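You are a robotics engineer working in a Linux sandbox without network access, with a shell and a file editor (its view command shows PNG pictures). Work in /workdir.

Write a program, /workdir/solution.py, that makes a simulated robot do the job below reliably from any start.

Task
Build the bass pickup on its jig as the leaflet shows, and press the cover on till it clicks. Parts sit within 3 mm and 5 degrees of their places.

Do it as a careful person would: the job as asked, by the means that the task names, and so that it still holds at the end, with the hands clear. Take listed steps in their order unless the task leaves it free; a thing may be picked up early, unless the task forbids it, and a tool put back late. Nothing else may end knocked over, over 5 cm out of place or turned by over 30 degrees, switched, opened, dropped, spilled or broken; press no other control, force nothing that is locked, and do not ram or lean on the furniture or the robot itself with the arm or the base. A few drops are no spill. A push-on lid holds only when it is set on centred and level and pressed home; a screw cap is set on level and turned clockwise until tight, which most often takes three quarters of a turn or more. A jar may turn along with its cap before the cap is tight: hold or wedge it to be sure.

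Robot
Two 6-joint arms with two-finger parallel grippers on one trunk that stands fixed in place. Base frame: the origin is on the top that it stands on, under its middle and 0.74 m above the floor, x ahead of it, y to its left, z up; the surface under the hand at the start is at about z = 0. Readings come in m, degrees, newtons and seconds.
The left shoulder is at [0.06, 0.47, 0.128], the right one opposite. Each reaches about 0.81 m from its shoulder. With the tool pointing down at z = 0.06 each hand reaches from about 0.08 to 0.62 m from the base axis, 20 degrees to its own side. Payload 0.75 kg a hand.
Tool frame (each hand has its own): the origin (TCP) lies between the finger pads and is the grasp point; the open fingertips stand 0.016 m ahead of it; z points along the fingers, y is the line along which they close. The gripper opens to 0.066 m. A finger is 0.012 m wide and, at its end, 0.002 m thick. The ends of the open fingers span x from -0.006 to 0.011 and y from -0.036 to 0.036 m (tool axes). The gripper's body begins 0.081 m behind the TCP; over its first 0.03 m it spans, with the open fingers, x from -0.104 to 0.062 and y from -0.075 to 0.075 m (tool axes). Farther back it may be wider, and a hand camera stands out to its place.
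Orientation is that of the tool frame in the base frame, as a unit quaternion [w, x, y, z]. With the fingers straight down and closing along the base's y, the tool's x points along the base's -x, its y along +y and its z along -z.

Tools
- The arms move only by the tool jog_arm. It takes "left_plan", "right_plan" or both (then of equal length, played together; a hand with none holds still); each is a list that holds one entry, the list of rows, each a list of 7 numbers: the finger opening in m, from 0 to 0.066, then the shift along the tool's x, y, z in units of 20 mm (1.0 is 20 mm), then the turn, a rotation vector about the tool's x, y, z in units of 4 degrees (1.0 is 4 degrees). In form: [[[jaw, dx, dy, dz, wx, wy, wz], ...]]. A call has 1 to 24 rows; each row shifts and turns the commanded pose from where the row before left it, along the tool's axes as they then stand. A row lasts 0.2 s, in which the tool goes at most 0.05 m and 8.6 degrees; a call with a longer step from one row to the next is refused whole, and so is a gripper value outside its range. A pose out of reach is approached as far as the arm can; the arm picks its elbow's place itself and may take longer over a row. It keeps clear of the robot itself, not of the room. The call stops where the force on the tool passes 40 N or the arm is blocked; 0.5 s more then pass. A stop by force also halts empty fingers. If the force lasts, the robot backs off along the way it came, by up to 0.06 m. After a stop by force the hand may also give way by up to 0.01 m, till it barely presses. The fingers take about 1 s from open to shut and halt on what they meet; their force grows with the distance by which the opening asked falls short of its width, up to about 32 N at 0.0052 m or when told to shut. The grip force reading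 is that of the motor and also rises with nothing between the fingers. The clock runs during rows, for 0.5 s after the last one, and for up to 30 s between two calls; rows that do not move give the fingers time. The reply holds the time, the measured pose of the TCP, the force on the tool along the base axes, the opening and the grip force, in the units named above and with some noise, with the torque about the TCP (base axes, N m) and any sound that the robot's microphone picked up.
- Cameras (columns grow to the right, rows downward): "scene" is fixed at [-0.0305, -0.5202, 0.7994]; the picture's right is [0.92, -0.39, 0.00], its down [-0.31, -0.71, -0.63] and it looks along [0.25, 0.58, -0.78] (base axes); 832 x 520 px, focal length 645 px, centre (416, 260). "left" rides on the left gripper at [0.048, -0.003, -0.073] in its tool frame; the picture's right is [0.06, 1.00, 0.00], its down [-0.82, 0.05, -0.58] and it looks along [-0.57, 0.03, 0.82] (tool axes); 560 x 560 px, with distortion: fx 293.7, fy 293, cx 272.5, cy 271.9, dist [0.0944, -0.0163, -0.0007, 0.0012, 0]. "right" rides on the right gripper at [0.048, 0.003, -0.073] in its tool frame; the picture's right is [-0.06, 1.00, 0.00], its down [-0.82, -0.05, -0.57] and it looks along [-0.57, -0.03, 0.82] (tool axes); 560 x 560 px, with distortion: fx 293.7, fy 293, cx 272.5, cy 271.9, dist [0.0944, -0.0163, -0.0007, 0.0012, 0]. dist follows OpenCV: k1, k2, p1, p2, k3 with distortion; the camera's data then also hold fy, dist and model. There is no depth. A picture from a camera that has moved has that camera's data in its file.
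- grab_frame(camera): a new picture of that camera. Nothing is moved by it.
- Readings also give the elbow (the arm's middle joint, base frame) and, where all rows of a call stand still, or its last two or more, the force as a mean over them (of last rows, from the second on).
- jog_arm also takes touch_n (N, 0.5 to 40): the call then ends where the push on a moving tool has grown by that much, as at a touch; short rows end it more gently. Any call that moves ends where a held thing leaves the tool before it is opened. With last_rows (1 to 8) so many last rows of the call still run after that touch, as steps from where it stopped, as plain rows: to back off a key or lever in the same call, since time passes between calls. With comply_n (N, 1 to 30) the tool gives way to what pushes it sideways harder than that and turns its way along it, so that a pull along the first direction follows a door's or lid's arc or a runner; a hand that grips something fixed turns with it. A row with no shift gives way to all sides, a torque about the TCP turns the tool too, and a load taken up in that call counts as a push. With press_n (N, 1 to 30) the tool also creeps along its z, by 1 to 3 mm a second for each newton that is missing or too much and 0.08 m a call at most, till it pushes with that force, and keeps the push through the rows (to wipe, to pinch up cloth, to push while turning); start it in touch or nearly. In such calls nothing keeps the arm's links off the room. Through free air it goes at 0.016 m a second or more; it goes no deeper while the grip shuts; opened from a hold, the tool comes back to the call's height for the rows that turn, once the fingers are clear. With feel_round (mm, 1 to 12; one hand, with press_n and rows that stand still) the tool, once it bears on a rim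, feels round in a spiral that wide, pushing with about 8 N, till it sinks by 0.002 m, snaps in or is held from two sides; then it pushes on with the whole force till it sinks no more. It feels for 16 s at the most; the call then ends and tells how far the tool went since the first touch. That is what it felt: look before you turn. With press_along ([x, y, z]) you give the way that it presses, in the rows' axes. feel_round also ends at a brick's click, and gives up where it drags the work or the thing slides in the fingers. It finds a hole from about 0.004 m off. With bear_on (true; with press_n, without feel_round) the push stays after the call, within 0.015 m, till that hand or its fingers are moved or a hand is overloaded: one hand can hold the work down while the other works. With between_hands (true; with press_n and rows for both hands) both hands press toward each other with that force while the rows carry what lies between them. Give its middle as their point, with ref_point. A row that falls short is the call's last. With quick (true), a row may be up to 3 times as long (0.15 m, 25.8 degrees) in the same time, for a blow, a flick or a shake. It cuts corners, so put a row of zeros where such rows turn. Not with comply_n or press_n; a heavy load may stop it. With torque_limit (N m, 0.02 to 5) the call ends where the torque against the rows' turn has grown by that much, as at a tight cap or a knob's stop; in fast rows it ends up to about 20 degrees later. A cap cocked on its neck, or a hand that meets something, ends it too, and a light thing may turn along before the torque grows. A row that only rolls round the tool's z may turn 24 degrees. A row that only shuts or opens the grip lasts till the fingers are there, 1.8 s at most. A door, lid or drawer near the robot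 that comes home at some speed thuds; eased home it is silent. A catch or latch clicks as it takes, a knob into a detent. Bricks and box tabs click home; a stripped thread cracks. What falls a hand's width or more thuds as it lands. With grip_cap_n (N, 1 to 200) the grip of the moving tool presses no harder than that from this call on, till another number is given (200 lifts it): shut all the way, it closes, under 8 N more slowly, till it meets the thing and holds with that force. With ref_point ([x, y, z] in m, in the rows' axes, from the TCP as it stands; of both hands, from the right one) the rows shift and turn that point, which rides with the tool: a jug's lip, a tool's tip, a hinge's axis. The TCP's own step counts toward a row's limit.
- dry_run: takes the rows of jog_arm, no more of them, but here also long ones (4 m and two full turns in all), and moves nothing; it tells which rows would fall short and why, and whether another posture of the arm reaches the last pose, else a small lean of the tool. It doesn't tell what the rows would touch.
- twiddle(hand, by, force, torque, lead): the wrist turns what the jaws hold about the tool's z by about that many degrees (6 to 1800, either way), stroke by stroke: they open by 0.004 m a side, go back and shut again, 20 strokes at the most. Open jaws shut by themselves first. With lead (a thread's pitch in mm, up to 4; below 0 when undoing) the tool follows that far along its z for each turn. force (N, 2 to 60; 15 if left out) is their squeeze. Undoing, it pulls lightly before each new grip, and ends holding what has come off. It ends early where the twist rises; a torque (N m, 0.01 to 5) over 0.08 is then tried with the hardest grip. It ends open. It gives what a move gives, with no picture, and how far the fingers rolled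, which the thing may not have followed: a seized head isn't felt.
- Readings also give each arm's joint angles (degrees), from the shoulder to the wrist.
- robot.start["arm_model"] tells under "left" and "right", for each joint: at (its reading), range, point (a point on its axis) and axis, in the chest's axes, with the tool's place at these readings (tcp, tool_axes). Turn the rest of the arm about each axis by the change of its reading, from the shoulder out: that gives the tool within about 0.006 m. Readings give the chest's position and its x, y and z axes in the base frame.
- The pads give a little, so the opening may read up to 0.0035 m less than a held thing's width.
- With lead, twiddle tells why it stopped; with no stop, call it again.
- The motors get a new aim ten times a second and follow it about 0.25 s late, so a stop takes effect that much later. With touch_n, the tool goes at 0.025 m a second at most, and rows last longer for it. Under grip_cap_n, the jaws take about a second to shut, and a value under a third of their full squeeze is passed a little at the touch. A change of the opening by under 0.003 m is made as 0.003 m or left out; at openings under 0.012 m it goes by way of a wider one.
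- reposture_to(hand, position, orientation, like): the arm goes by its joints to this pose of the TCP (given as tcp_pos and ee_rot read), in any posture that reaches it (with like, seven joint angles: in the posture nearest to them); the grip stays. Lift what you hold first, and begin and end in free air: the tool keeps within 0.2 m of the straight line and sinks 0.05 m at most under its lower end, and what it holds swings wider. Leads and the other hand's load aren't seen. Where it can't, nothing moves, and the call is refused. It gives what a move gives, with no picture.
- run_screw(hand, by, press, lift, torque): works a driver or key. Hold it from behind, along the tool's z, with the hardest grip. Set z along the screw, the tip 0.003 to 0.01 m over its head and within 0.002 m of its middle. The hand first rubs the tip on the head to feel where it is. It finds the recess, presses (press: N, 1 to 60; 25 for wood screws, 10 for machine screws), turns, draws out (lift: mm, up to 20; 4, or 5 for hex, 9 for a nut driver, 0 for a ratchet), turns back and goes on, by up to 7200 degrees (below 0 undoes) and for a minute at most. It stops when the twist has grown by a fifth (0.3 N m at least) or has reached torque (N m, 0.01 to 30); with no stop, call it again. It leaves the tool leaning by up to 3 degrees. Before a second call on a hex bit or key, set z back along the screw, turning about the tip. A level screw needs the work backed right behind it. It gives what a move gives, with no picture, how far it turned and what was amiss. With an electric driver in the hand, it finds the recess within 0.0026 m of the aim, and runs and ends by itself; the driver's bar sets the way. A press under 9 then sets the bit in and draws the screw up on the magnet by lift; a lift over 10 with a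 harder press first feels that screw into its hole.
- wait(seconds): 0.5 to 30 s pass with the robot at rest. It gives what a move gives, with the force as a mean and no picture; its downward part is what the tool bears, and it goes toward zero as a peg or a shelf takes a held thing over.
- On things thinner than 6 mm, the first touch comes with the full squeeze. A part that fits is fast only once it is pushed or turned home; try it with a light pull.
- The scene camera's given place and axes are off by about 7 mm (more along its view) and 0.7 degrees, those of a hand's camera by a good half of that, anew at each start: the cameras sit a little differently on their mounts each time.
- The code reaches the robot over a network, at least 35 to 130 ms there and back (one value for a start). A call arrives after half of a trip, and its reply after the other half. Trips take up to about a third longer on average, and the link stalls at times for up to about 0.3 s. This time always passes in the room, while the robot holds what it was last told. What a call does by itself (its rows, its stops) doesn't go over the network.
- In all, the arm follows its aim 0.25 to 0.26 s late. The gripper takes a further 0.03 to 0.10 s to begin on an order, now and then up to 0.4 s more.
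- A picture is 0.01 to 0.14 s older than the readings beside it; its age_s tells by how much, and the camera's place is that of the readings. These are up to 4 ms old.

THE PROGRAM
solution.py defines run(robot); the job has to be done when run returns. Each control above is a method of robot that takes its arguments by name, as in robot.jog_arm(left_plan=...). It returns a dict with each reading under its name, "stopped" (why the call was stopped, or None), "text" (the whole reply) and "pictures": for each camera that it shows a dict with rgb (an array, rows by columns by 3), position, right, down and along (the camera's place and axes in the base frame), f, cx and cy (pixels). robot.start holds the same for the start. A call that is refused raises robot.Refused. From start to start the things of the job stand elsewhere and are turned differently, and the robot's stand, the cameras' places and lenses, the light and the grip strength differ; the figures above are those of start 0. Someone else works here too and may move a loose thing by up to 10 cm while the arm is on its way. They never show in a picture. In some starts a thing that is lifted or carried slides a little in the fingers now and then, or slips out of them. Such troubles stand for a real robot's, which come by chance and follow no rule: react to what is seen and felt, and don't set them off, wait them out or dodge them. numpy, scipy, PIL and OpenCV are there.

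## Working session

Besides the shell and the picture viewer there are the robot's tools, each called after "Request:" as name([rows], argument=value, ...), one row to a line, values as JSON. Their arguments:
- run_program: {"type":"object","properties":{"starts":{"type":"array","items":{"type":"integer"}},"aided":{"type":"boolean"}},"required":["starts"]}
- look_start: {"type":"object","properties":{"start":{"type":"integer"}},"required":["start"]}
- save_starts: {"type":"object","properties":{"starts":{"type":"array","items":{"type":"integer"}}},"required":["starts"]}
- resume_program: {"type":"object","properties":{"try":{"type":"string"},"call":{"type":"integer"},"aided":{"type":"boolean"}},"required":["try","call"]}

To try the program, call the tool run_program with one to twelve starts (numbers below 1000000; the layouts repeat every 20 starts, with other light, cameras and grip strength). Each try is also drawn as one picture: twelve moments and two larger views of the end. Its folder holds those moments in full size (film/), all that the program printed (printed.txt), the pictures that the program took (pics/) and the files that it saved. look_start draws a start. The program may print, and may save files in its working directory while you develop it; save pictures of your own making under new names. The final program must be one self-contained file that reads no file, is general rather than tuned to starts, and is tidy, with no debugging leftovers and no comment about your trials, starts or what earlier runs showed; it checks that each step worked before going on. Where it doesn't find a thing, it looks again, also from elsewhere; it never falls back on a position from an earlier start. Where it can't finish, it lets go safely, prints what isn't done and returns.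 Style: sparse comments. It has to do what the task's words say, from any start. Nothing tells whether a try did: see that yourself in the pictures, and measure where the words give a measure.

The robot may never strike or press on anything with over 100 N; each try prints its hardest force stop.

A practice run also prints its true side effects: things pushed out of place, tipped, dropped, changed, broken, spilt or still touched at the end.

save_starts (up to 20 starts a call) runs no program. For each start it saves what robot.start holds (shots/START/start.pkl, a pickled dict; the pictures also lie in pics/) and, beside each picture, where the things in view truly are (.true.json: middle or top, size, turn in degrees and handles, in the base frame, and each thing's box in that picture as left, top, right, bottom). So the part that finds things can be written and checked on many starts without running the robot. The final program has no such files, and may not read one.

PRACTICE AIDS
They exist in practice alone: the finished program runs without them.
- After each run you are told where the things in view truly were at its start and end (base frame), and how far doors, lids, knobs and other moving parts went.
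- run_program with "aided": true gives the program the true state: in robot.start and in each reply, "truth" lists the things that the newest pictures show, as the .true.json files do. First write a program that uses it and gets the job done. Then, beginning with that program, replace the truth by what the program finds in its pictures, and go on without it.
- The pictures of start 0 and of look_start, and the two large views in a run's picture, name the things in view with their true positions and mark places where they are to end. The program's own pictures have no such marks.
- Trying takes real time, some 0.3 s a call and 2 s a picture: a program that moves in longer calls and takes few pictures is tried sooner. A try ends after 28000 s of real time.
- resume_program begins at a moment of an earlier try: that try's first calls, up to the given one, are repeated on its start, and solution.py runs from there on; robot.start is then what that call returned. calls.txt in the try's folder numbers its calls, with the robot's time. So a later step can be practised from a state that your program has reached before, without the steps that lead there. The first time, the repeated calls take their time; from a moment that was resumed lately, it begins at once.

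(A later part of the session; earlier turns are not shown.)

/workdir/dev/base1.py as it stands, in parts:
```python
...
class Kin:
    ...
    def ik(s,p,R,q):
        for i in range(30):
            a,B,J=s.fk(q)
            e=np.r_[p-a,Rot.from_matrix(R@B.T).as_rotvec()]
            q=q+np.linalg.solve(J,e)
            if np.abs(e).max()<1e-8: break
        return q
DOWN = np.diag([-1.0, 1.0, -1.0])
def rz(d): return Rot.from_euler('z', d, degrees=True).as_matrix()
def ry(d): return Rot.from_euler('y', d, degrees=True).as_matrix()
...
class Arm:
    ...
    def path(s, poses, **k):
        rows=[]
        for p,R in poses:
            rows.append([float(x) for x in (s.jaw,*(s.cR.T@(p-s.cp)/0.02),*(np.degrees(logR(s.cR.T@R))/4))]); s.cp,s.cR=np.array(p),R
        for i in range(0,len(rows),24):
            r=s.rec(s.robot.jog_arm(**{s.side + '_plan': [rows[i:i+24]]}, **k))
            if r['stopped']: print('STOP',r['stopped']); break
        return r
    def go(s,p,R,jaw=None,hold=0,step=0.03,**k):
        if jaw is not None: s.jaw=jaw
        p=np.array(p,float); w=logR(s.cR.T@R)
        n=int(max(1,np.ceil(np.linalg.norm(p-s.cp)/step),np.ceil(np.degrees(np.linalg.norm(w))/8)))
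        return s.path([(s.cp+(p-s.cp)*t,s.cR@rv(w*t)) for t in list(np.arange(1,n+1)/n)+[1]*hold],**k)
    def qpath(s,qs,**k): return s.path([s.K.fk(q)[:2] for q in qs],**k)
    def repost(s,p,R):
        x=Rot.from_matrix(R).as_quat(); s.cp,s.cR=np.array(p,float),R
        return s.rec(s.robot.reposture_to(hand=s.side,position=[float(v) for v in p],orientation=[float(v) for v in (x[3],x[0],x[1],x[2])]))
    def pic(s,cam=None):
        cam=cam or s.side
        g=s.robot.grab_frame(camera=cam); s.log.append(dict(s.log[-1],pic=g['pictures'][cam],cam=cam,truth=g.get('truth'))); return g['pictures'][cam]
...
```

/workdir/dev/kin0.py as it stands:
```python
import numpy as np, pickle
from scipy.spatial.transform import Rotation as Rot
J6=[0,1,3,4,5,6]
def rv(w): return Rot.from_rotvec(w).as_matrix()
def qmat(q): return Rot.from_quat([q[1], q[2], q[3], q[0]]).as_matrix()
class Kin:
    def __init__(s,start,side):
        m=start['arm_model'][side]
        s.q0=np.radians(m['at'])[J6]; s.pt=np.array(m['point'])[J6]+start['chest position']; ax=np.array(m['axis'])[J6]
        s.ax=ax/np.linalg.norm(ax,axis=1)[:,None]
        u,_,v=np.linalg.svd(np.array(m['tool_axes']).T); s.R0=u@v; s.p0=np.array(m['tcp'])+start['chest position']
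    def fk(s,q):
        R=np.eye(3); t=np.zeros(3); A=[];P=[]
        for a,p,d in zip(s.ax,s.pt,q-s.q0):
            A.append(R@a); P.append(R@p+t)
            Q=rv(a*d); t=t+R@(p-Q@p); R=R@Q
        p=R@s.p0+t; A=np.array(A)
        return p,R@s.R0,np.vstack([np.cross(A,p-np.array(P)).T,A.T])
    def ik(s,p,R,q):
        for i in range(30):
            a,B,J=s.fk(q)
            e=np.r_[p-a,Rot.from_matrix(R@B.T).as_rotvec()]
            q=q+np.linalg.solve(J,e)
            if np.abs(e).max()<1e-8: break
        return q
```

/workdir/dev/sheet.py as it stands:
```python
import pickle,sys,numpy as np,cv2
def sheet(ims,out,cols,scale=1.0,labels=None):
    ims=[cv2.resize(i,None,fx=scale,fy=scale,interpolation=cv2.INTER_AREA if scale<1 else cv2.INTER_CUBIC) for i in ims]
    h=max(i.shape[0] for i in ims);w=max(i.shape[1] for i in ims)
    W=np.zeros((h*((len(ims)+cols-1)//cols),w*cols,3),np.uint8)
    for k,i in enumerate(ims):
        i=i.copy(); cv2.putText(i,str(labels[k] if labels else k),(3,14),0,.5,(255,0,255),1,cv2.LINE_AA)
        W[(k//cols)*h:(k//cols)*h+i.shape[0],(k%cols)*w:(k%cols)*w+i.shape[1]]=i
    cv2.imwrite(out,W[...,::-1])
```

```bash
cd /workdir; grep -v '^\.$' runs/007*/printed.txt | head -3| cut -c1-700;  grep -v '^\.$' runs/007*/printed.txt | tail -2| cut -c1-700; grep -v '^\.$' runs/007*/printed.txt | sed 's/the arm would meet/M/g; s/degrees/d/g; s/short by//g; s/right hand//g' | cut -c1-130 | head -63
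```

```text
0.005 -0.195 -90 0.2 right hand would fall short: row 2, 3 (row 2: the arm would meet the robot's body; short by 0.118 m and 0.0 degrees; no clear posture reaches the last pose from here)
0.005 -0.195 -45 0.2 right hand would fall short: row 2, 3 (row 2: the arm would meet the robot's body; short by 0.117 m and 0.0 degrees; no clear posture reaches the last pose from here)
0.005 -0.195 0 0.3 right hand would fall short: row 2, 3 (row 2: the arm would meet the robot's body; short by 0.116 m and 0.0 degrees; no clear posture reaches the last pose from here)
{'stopped': None, 'text': 'every row is in reach', 'every row is in reach': '', 'pictures': {}}

0.005 -0.195 -90 0.2  would fall short: row 2, 3 (row 2: M the robot's body;  0.118 m and 0.0 d; no clear posture reaches the last
0.005 -0.195 -45 0.2  would fall short: row 2, 3 (row 2: M the robot's body;  0.117 m and 0.0 d; no clear posture reaches the last
0.005 -0.195 0 0.3  would fall short: row 2, 3 (row 2: M the robot's body;  0.116 m and 0.0 d; no clear posture reaches the last p
0.005 -0.195 45 0.2  would fall short: row 2, 3 (row 2: M the robot's body;  0.117 m and 0.0 d; no clear posture reaches the last 
0.005 -0.195 90 0.3  would fall short: row 2, 3 (row 2: M the robot's body;  0.118 m and 0.0 d; no clear posture reaches the last 
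0.005 -0.195 135 0.2  would fall short: row 2, 3 (row 2: M the robot's body;  0.118 m and 0.0 d; no clear posture reaches the last
0.005 -0.195 179 0.3  would fall short: row 2, 3 (row 2: M the robot's body;  0.118 m and 0.0 d; no clear posture reaches the last
0.045 -0.244 -90 0.2  would fall short: row 2, 3 (row 2: M the robot's body;  0.069 m and 0.0 d; no clear posture reaches the last
0.045 -0.244 -45 0.2  would fall short: row 2, 3 (row 2: M the robot's body;  0.069 m and 0.0 d; no clear posture reaches the last
0.045 -0.244 0 0.2  would fall short: row 2, 3 (row 2: M the robot's body;  0.068 m and 0.0 d; no clear posture reaches the last p
0.045 -0.244 45 0.2  would fall short: row 2, 3 (row 2: M the robot's body;  0.069 m and 0.0 d; no clear posture reaches the last 
0.045 -0.244 90 0.2  would fall short: row 2, 3 (row 2: M the robot's body;  0.069 m and 0.0 d; no clear posture reaches the last 
0.045 -0.244 135 0.2  would fall short: row 2, 3 (row 2: M the robot's body;  0.068 m and 0.0 d; no clear posture reaches the last
0.045 -0.244 179 0.3  would fall short: row 2, 3 (row 2: M the robot's body;  0.068 m and 0.0 d; no clear posture reaches the last
0.071 -0.108 -90 0.2  would fall short: row 2, 3 (row 2: M the robot's body;  0.081 m and 0.0 d; no clear posture reaches the last
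0.071 -0.108 -45 0.2  would fall short: row 2, 3 (row 2: M the robot's body;  0.08 m and 0.0 d; no clear posture reaches the last 
0.071 -0.108 0 0.2  would fall short: row 2, 3 (row 2: M the robot's body;  0.078 m and 0.0 d; no clear posture reaches the last p
0.071 -0.108 45 0.5  would fall short: row 2, 3 (row 2: M the robot's body;  0.08 m and 0.0 d; no clear posture reaches the last p
0.071 -0.108 90 0.2  would fall short: row 2, 3 (row 2: M the robot's body;  0.081 m and 0.0 d; no clear posture reaches the last 
0.071 -0.108 135 0.2  would fall short: row 2, 3 (row 2: M the robot's body;  0.081 m and 0.0 d; no clear posture reaches the last
0.071 -0.108 179 0.3  would fall short: row 2, 3 (row 2: M the robot's body;  0.082 m and 0.0 d; no clear posture reaches the last
0.081 -0.058 -90 0.3  would fall short: row 2, 3 (row 2: M the robot's body;  0.092 m and 0.0 d; no clear posture reaches the last
0.081 -0.058 -45 0.2  would fall short: row 2, 3 (row 2: M the robot's body;  0.092 m and 0.0 d; no clear posture reaches the last
0.081 -0.058 0 0.2  would fall short: row 2, 3 (row 2: M the robot's body;  0.09 m and 0.0 d; no clear posture reaches the last po
0.081 -0.058 45 0.2  would fall short: row 2, 3 (row 2: M the robot's body;  0.092 m and 0.0 d; no clear posture reaches the last 
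0.081 -0.058 90 0.2  would fall short: row 2, 3 (row 2: M the robot's body;  0.092 m and 0.0 d; no clear posture reaches the last 
0.081 -0.058 135 0.3  would fall short: row 2, 3 (row 2: M the robot's body;  0.092 m and 0.0 d; no clear posture reaches the last
0.081 -0.058 179 0.3  would fall short: row 2, 3 (row 2: M the robot's body;  0.092 m and 0.0 d; no clear posture reaches the last
0.046 -0.291 -90 0.2  would fall short: row 2, 3 (row 2: M the robot's body;  0.062 m and 0.0 d; no clear posture reaches the last
0.046 -0.291 -45 0.2  would fall short: row 2, 3 (row 2: M the robot's body;  0.061 m and 0.0 d; no clear posture reaches the last
0.046 -0.291 0 0.2  would fall short: row 2, 3 (row 2: M the robot's body;  0.06 m and 0.0 d; no clear posture reaches the last po
0.046 -0.291 45 0.2  would fall short: row 2, 3 (row 2: M the robot's body;  0.061 m and 0.0 d; no clear posture reaches the last 
0.046 -0.291 90 0.3  would fall short: row 2, 3 (row 2: M the robot's body;  0.062 m and 0.0 d; no clear posture reaches the last 
0.046 -0.291 135 0.3  would fall short: row 2, 3 (row 2: M the robot's body;  0.06 m and 0.0 d; no clear posture reaches the last 
0.046 -0.291 179 0.2  would fall short: row 2, 3 (row 2: M the robot's body;  0.062 m and 0.0 d; no clear posture reaches the last
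0.127 0.004 -90 0.2  would fall short: row 2, 3 (row 2: M the robot's body;  0.072 m and 0.0 d; no clear posture reaches the last 
0.127 0.004 -45 0.2  would fall short: row 2, 3 (row 2: M the robot's body;  0.068 m and 0.0 d; no clear posture reaches the last 
0.127 0.004 0 0.2  would fall short: row 2, 3 (row 2: M the robot's body;  0.067 m and 0.0 d; no clear posture reaches the last po
0.127 0.004 45 0.2  would fall short: row 2, 3 (row 2: M the robot's body;  0.068 m and 0.0 d; no clear posture reaches the last p
0.127 0.004 90 0.2  would fall short: row 2, 3 (row 2: M the robot's body;  0.072 m and 0.0 d; no clear posture reaches the last p
0.127 0.004 135 0.3  would fall short: row 2, 3 (row 2: M the robot's body;  0.067 m and 0.0 d; no clear posture reaches the last 
0.127 0.004 179 0.4  would fall short: row 2, 3 (row 2: M the robot's body;  0.068 m and 0.0 d; no clear posture reaches the last 
0.11 -0.336 -90 0.1 every row is in reach
0.11 -0.336 -45 0.2  would fall short: row 3 (row 3: M the robot's body;  0.05 m and 0.0 d; no clear posture reaches the last pose
0.11 -0.336 0 0.1  would fall short: row 3 (row 3: M the robot's body;  0.07 m and 0.0 d; no clear posture reaches the last pose f
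0.11 -0.336 45 0.1  would fall short: row 3 (row 3: M the robot's body;  0.028 m and 0.0 d; no clear posture reaches the last pose
0.11 -0.336 90 0.3 every row is in reach
0.11 -0.336 135 0.3  would fall short: row 3 (row 3: M the robot's body;  0.053 m and 0.0 d; no clear posture reaches the last pos
0.11 -0.336 179 0.2  would fall short: row 3 (row 3: M the robot's body;  0.06 m and 0.0 d; no clear posture reaches the last pose
0.154 -0.288 -90 0.1 every row is in reach
0.154 -0.288 -45 0.1 every row is in reach
0.154 -0.288 0 0.1 every row is in reach
0.154 -0.288 45 0.1 every row is in reach
0.154 -0.288 90 0.1 every row is in reach
0.154 -0.288 135 0.1 every row is in reach
0.154 -0.288 179 0.1 every row is in reach
0.223 -0.357 -90 0.1 every row is in reach
0.223 -0.357 -45 0.1 every row is in reach
0.223 -0.357 0 0.1 every row is in reach
0.223 -0.357 45 0.1 every row is in reach
0.223 -0.357 90 0.1 every row is in reach
0.223 -0.357 135 0.2 every row is in reach
0.223 -0.357 179 0.1 every row is in reach
```

```bash
cd /workdir && python3 - <<'EOF'
s=open('dev/base1.py').read()
s=s.replace("""            if r['stopped']: print('STOP',r['stopped']); break
""","""            bad=[v for k_,v in r.items() if 'out of reach' in k_]
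            if r['stopped'] or bad:
                print('STOP',s.side,s.tag,r['stopped'],bad); s.repost(s.p+[0,0,0.02],s.R); break
""")
open('dev/base1.py','w').write(s)
EOF
cat dev/base1.py > solution.py; cat >> solution.py <<'EOF'
def main(robot,L,R):
    def view(A,c,yaw,back=0.0,h=0.03,tilt=0,tag='',jaw=None,lift=0.0):
        M=rz(yaw)@ry(tilt)@DOWN
        p=np.array(c)+rz(yaw)@np.array([back,0,0])+[0,0,h+0.012]
        A.tag=tag
        if lift: A.go([*A.cp[:2],lift],A.cR); A.go([*p[:2],lift],M,jaw=jaw)
        A.go(p,M,jaw=jaw,hold=2); A.pic()
    for A in (L,R): A.repost(A.p+[0,0,0.01],A.R)
    for A,pos,yaw in((L,[0.25,0.32,0.07],179),(R,[0.28,-0.38,0.07],-30)):
        A.go([pos[0],pos[1],0.15],rz(yaw*0.5)@DOWN);  A.go(pos,A.cR)
        for j in (0.066,0.052,0.04,0.03,0.02,0.01,0.0):
            A.tag='finger'; A.go(pos,A.cR,jaw=j,hold=5); A.pic()
        A.go([pos[0],pos[1],0.15],DOWN,jaw=0.066)
    R.go([0.25,-0.3,0.15],DOWN)
    bp=[0.206,0.21,0.034]
    for yaw,back,h,tilt in((-90,0,0.03,0),(-90,0.02,0.03,0),(-90,0.05,0.025,0),(-45,0.02,0.03,0),(0,0.01,0.025,0),(0,0.03,0.025,0),(0,0.02,0.03,-25),(45,0.02,0.03,0),(-90,0.04,0.03,-25)):
        view(L,bp,yaw,back,h,tilt,'plate',lift=0.10)
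    for yaw,back,h,tilt in((0,0.02,0.025,0),(-45,0.02,0.025,0),(-90,0.02,0.025,0),(-90,0.0,0.025,0),(0,0.02,0.03,-20)):
        view(L,[0.281,0.21,0.026],yaw,back,h,tilt,'magnet',lift=0.10)
    for yaw,back,h,tilt in((0,0.0,0.025,0),(-45,0.015,0.025,0),(-100,0.02,0.025,0),(-100,0.0,0.025,0),(0,0.01,0.03,-25)):
        view(L,[0.378,0.072,0.025],yaw,back,h,tilt,'coil',lift=0.10)
    for yaw,back,h,tilt in((-90,0.0,0.025,0),(-90,0.03,0.025,0),(-90,0.03,0.07,0),(-90,0.0,0.12,0),(0,0.02,0.04,0)):
        view(L,[0.251,0.005,0.038],yaw,back,h,tilt,'jig',lift=0.10)
    view(L,[0.268,0.121,0.033],-90,0.0,0.02,0,'pole',lift=0.1)
    view(L,[0.268,0.121,0.033],-90,0.03,0.02,0,'pole')
    L.go([0.25,0.3,0.2],DOWN)
    for yaw,back,h,tilt in((0,0.02,0.025,0),(0,0.0,0.025,0),(45,0.02,0.03,0),(90,0.02,0.03,0),(0,0.03,0.03,-25)):
        view(R,[0.345,-0.233,0.032],yaw,back,h,tilt,'cover',lift=0.10)
    for yaw,back,h,tilt in((90,0.0,0.025,0),(90,0.03,0.025,0),(90,0.03,0.07,0),(90,0.0,0.12,0),(45,0.02,0.04,0),(0,0.02,0.04,0),(0,0.03,0.04,-25)):
        view(R,[0.251,0.005,0.038],yaw,back,h,tilt,'jig',lift=0.10)
    for yaw,back,h,tilt in((90,0.02,0.04,0),(0,0.02,0.05,0),(45,0.04,0.14,0)):
        view(R,[0.215,-0.19,0.033],yaw,back,h,tilt,'rack',lift=0.10)
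    P=np.array([0.25,0.0,0.11])
    R.go(P,rz(90)@DOWN)
    q=R.K.ik(R.cp,R.cR,R.q)
    D=np.radians([0.4,1.0,-1.0,-0.5,0.4,0.4])
    R.qpath([q+D*(-1)**i*2.0*(1-i/24) for i in range(23)]+[q])
    I=np.eye(6)
    for tag,j,ex in (('j0',3,I[1]*-0.4),('j1',4,I[1]*-0.4),('j2',3,I[5]*1.5),('j3',4,I[5]*1.5),('j4',4,I[0]*0.25)):
        R.tag='x'+tag
        for k in list(range(1,11))+list(range(9,-11,-1))+list(range(-9,1,3)):
            t=q+I[j]*np.radians(0.06*k)
            R.qpath([t+np.radians(ex),t])
EOF
```

```text
(no output)
```

Request:
run_program(starts=[0])

```text
start 0: the program ran to its end; ended at 380 s after 372 calls; force stops 0; side effects: none; picture: runs/008_start0/film.png
truly, at the start (base frame, m): pickup baseplate middle [0.206, 0.21, 0.027], turned -90.0 degrees; bar magnet middle [0.281, 0.21, 0.023], turned -90.0 degrees; pickup coil middle [0.376, -0.058, 0.019], turned 179.0 degrees; pickup coil middle [0.378, 0.072, 0.019], turned 77.0 degrees; pole piece middle [0.122, -0.152, 0.01], turned -111.0 degrees; pole piece middle [0.163, -0.157, 0.023], turned 128.0 degrees; pole piece middle [0.268, 0.121, 0.023], turned -24.0 degrees; pole piece middle [0.151, -0.263, 0.01], turned 145.0 degrees; pole piece middle [0.141, 0.128, 0.01], turned -85.0 degrees; pole piece middle [0.137, -0.205, 0.01], turned -171.0 degrees; pole piece middle [0.277, -0.137, 0.023], turned 17.0 degrees; pole piece middle [0.144, -0.237, 0.01], turned 33.0 degrees; pickup cover middle [0.345, -0.233, 0.023], turned -2.0 degrees; pickup jig middle [0.251, 0.005, 0.026], turned -90.0 degrees; pickup work board middle [0.276, 0.005, 0.011], turned -90.0 degrees; bass pickup leaflet middle [0.537, 0.02, 0.133], turned -89.0 degrees
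truly, at the end (base frame, m): pickup baseplate middle [0.206, 0.21, 0.027], turned -90.0 degrees; bar magnet middle [0.281, 0.21, 0.023], turned -90.0 degrees; pickup coil middle [0.376, -0.058, 0.019], turned 179.0 degrees; pickup coil middle [0.378, 0.072, 0.019], turned 77.0 degrees; pole piece middle [0.122, -0.152, 0.01], turned -111.0 degrees; pole piece middle [0.163, -0.157, 0.023], turned 128.0 degrees; pole piece middle [0.268, 0.121, 0.023], turned -24.0 degrees; pole piece middle [0.151, -0.263, 0.01], turned 145.0 degrees; pole piece middle [0.141, 0.128, 0.01], turned -85.0 degrees; pole piece middle [0.137, -0.205, 0.01], turned -171.0 degrees; pole piece middle [0.277, -0.137, 0.023], turned 17.0 degrees; pole piece middle [0.144, -0.237, 0.01], turned 33.0 degrees; pickup cover middle [0.345, -0.233, 0.023], turned -2.0 degrees; pickup jig middle [0.251, 0.005, 0.026], turned -90.0 degrees; pickup work board middle [0.276, 0.005, 0.011], turned -90.0 degrees; flannel middle [0.365, 0.433, 0.02], its own corners [[0.36, 0.536, 0.001], [0.299, 0.426, 0.002], [0.37, 0.309, 0.014], [0.435, 0.53, 0.001]], 30% lying open
```

```bash
cd /workdir; python3 - <<'EOF'
import sys; sys.path.insert(0,'dev')
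from sheet import *
from kin0 import *
np.set_printoptions(suppress=True,linewidth=250)
d=pickle.load(open('runs/008_start0/log.pkl','rb'))
E=[e for s in('left','right') for e in d[s] if 'pic' in e]
sheet([e['pic']['rgb'] for e in E],'dev/a.png',9,0.35,['%d %s %s'%(i,e['tag'],e['cam'][0]) for i,e in enumerate(E)])
for t in range(5):
    P=np.array([e['r']['right_tcp_pos'] for e in d['right'] if e['tag']=='xj%d'%t])*1000
    P-=P[0]; a=np.radians(68); u=P@[np.cos(a),np.sin(a),0]; v=P@[-np.sin(a),np.cos(a),0]
    print(t,'rad',' '.join('%.1f'%x for x in u)); print('  tan',' '.join('%.1f'%x for x in v))
EOF
```

```text
0 rad 0.0 -0.2 -0.1 1.4 -0.1 2.2 1.0 1.4 1.8 1.2 1.5 1.4 1.8 1.9 1.6 1.9 1.8 1.8 1.6 1.4 2.0 1.0 1.7 0.6 2.2 1.1 1.0 0.7 1.3 0.8 2.0 2.3 2.2 2.7
  tan 0.0 0.0 0.1 0.0 1.0 1.0 1.0 1.8 1.7 1.8 1.8 1.8 1.8 1.7 1.7 1.6 1.7 1.6 1.5 0.1 -0.2 -0.1 -0.1 0.0 0.0 -0.1 -0.1 -1.7 -1.7 -1.6 -1.7 -1.8 -0.5 -0.4
1 rad 0.0 0.0 -0.9 -1.6 -2.0 -1.6 -2.5 -3.3 -2.6 -3.0 -2.8 -2.6 -2.4 -2.4 -2.2 -2.5 -1.4 -1.3 0.1 0.2 -0.8 0.8 0.3 0.9 0.5 0.5 0.8 1.9 0.3 1.0 2.0 1.8 0.7 -0.9
  tan 0.0 0.0 0.2 0.2 0.3 0.3 0.1 0.2 0.0 0.1 0.0 0.0 0.0 0.0 -0.0 -0.0 0.1 0.0 0.0 0.1 0.0 0.2 0.2 0.2 0.2 0.5 0.5 0.3 0.7 0.5 0.5 0.4 0.4 0.3
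2 rad 0.0 0.0 0.2 0.9 0.3 0.8 1.5 1.3 0.2 -0.3 0.2 -0.5 -0.1 -0.1 -0.6 1.3 1.4 0.5 1.6 2.1 0.8 1.5 1.4 1.4 1.4 0.7 0.4 0.9 0.9 1.0 1.0 0.4 0.6 1.8
  tan 0.0 0.8 0.7 1.0 1.0 1.8 1.8 1.7 1.6 2.5 2.5 2.3 2.3 2.3 2.2 2.0 0.9 1.2 1.1 1.0 0.9 0.1 0.1 0.1 0.1 -1.5 -1.5 -1.5 -1.5 -1.6 -1.6 -1.6 -0.1 0.2
3 rad 0.0 -0.2 -0.2 0.1 -0.6 -0.7 -0.7 -1.2 -1.8 -2.2 -3.5 -3.3 -3.0 -3.0 -2.5 -2.0 -2.4 -1.8 -0.2 -0.5 0.2 2.6 1.7 2.1 2.6 1.7 1.7 1.5 2.9 2.8 2.7 2.7 1.4 0.8
  tan 0.0 0.0 0.0 0.0 0.3 0.3 0.2 0.1 0.1 0.1 -0.0 -0.0 -0.0 0.1 0.2 0.1 0.1 0.0 0.5 0.4 0.4 0.3 0.5 0.5 0.4 0.3 0.4 0.3 0.3 0.3 0.3 0.3 0.6 0.4
4 rad 0.0 0.0 -2.6 -2.2 -1.7 -2.2 -2.2 -2.2 -2.2 -3.1 -3.2 -3.2 -3.1 -3.1 -3.0 -2.4 -2.2 -2.1 -1.1 -0.4 -0.2 -0.2 -0.2 -0.2 0.9 0.8 0.8 0.5 0.6 0.7 0.7 0.3 0.3 0.3
  tan 0.0 0.0 -0.1 -0.0 0.1 0.1 0.2 0.2 0.2 0.2 0.2 0.2 0.2 0.2 0.1 0.1 0.2 0.1 0.2 0.3 0.2 0.3 0.6 0.6 0.7 0.7 0.7 0.9 0.9 0.9 0.9 1.0 1.0 1.0
```

View /workdir/dev/a.png

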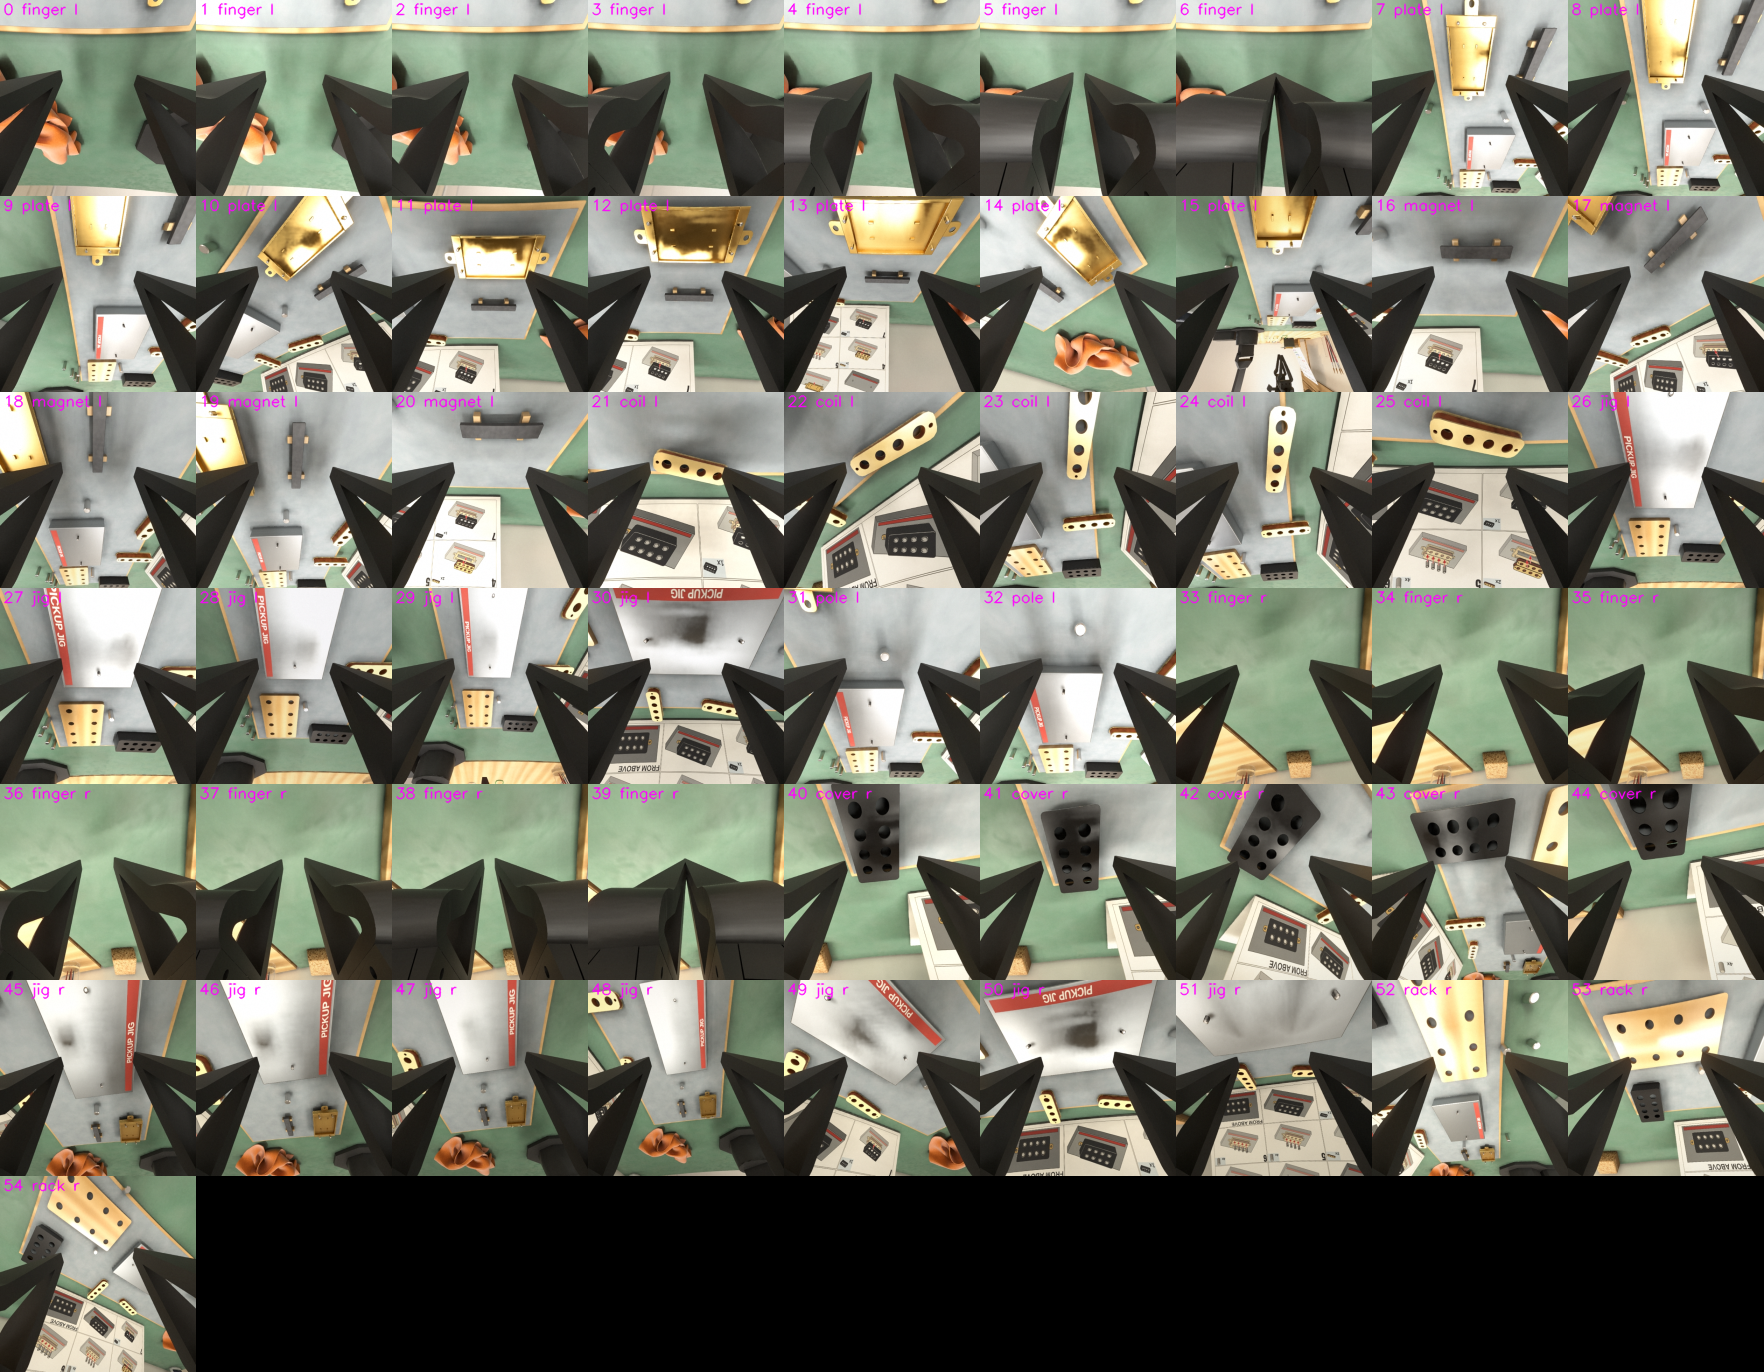

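```bash
cd /workdir; python3 - <<'EOF'
import sys; sys.path.insert(0,'dev')
from sheet import *
d=pickle.load(open('runs/008_start0/log.pkl','rb'))
E=[e for s in('left','right') for e in d[s] if 'pic' in e]
def c(i,x,y,w,h,s): return cv2.resize(E[i]['pic']['rgb'][y:y+h,x:x+w],None,fx=s,fy=s,interpolation=cv2.INTER_CUBIC)
sheet([c(13,70,0,230,170,3.5),c(12,280,10,230,170,3.5),c(25,150,30,280,200,2.9),c(30,120,90,115,85,7),c(42,120,0,320,240,2.5),c(32,230,70,115,85,7)],'dev/a.png',2)
EOF
```

```text
(no output)
```

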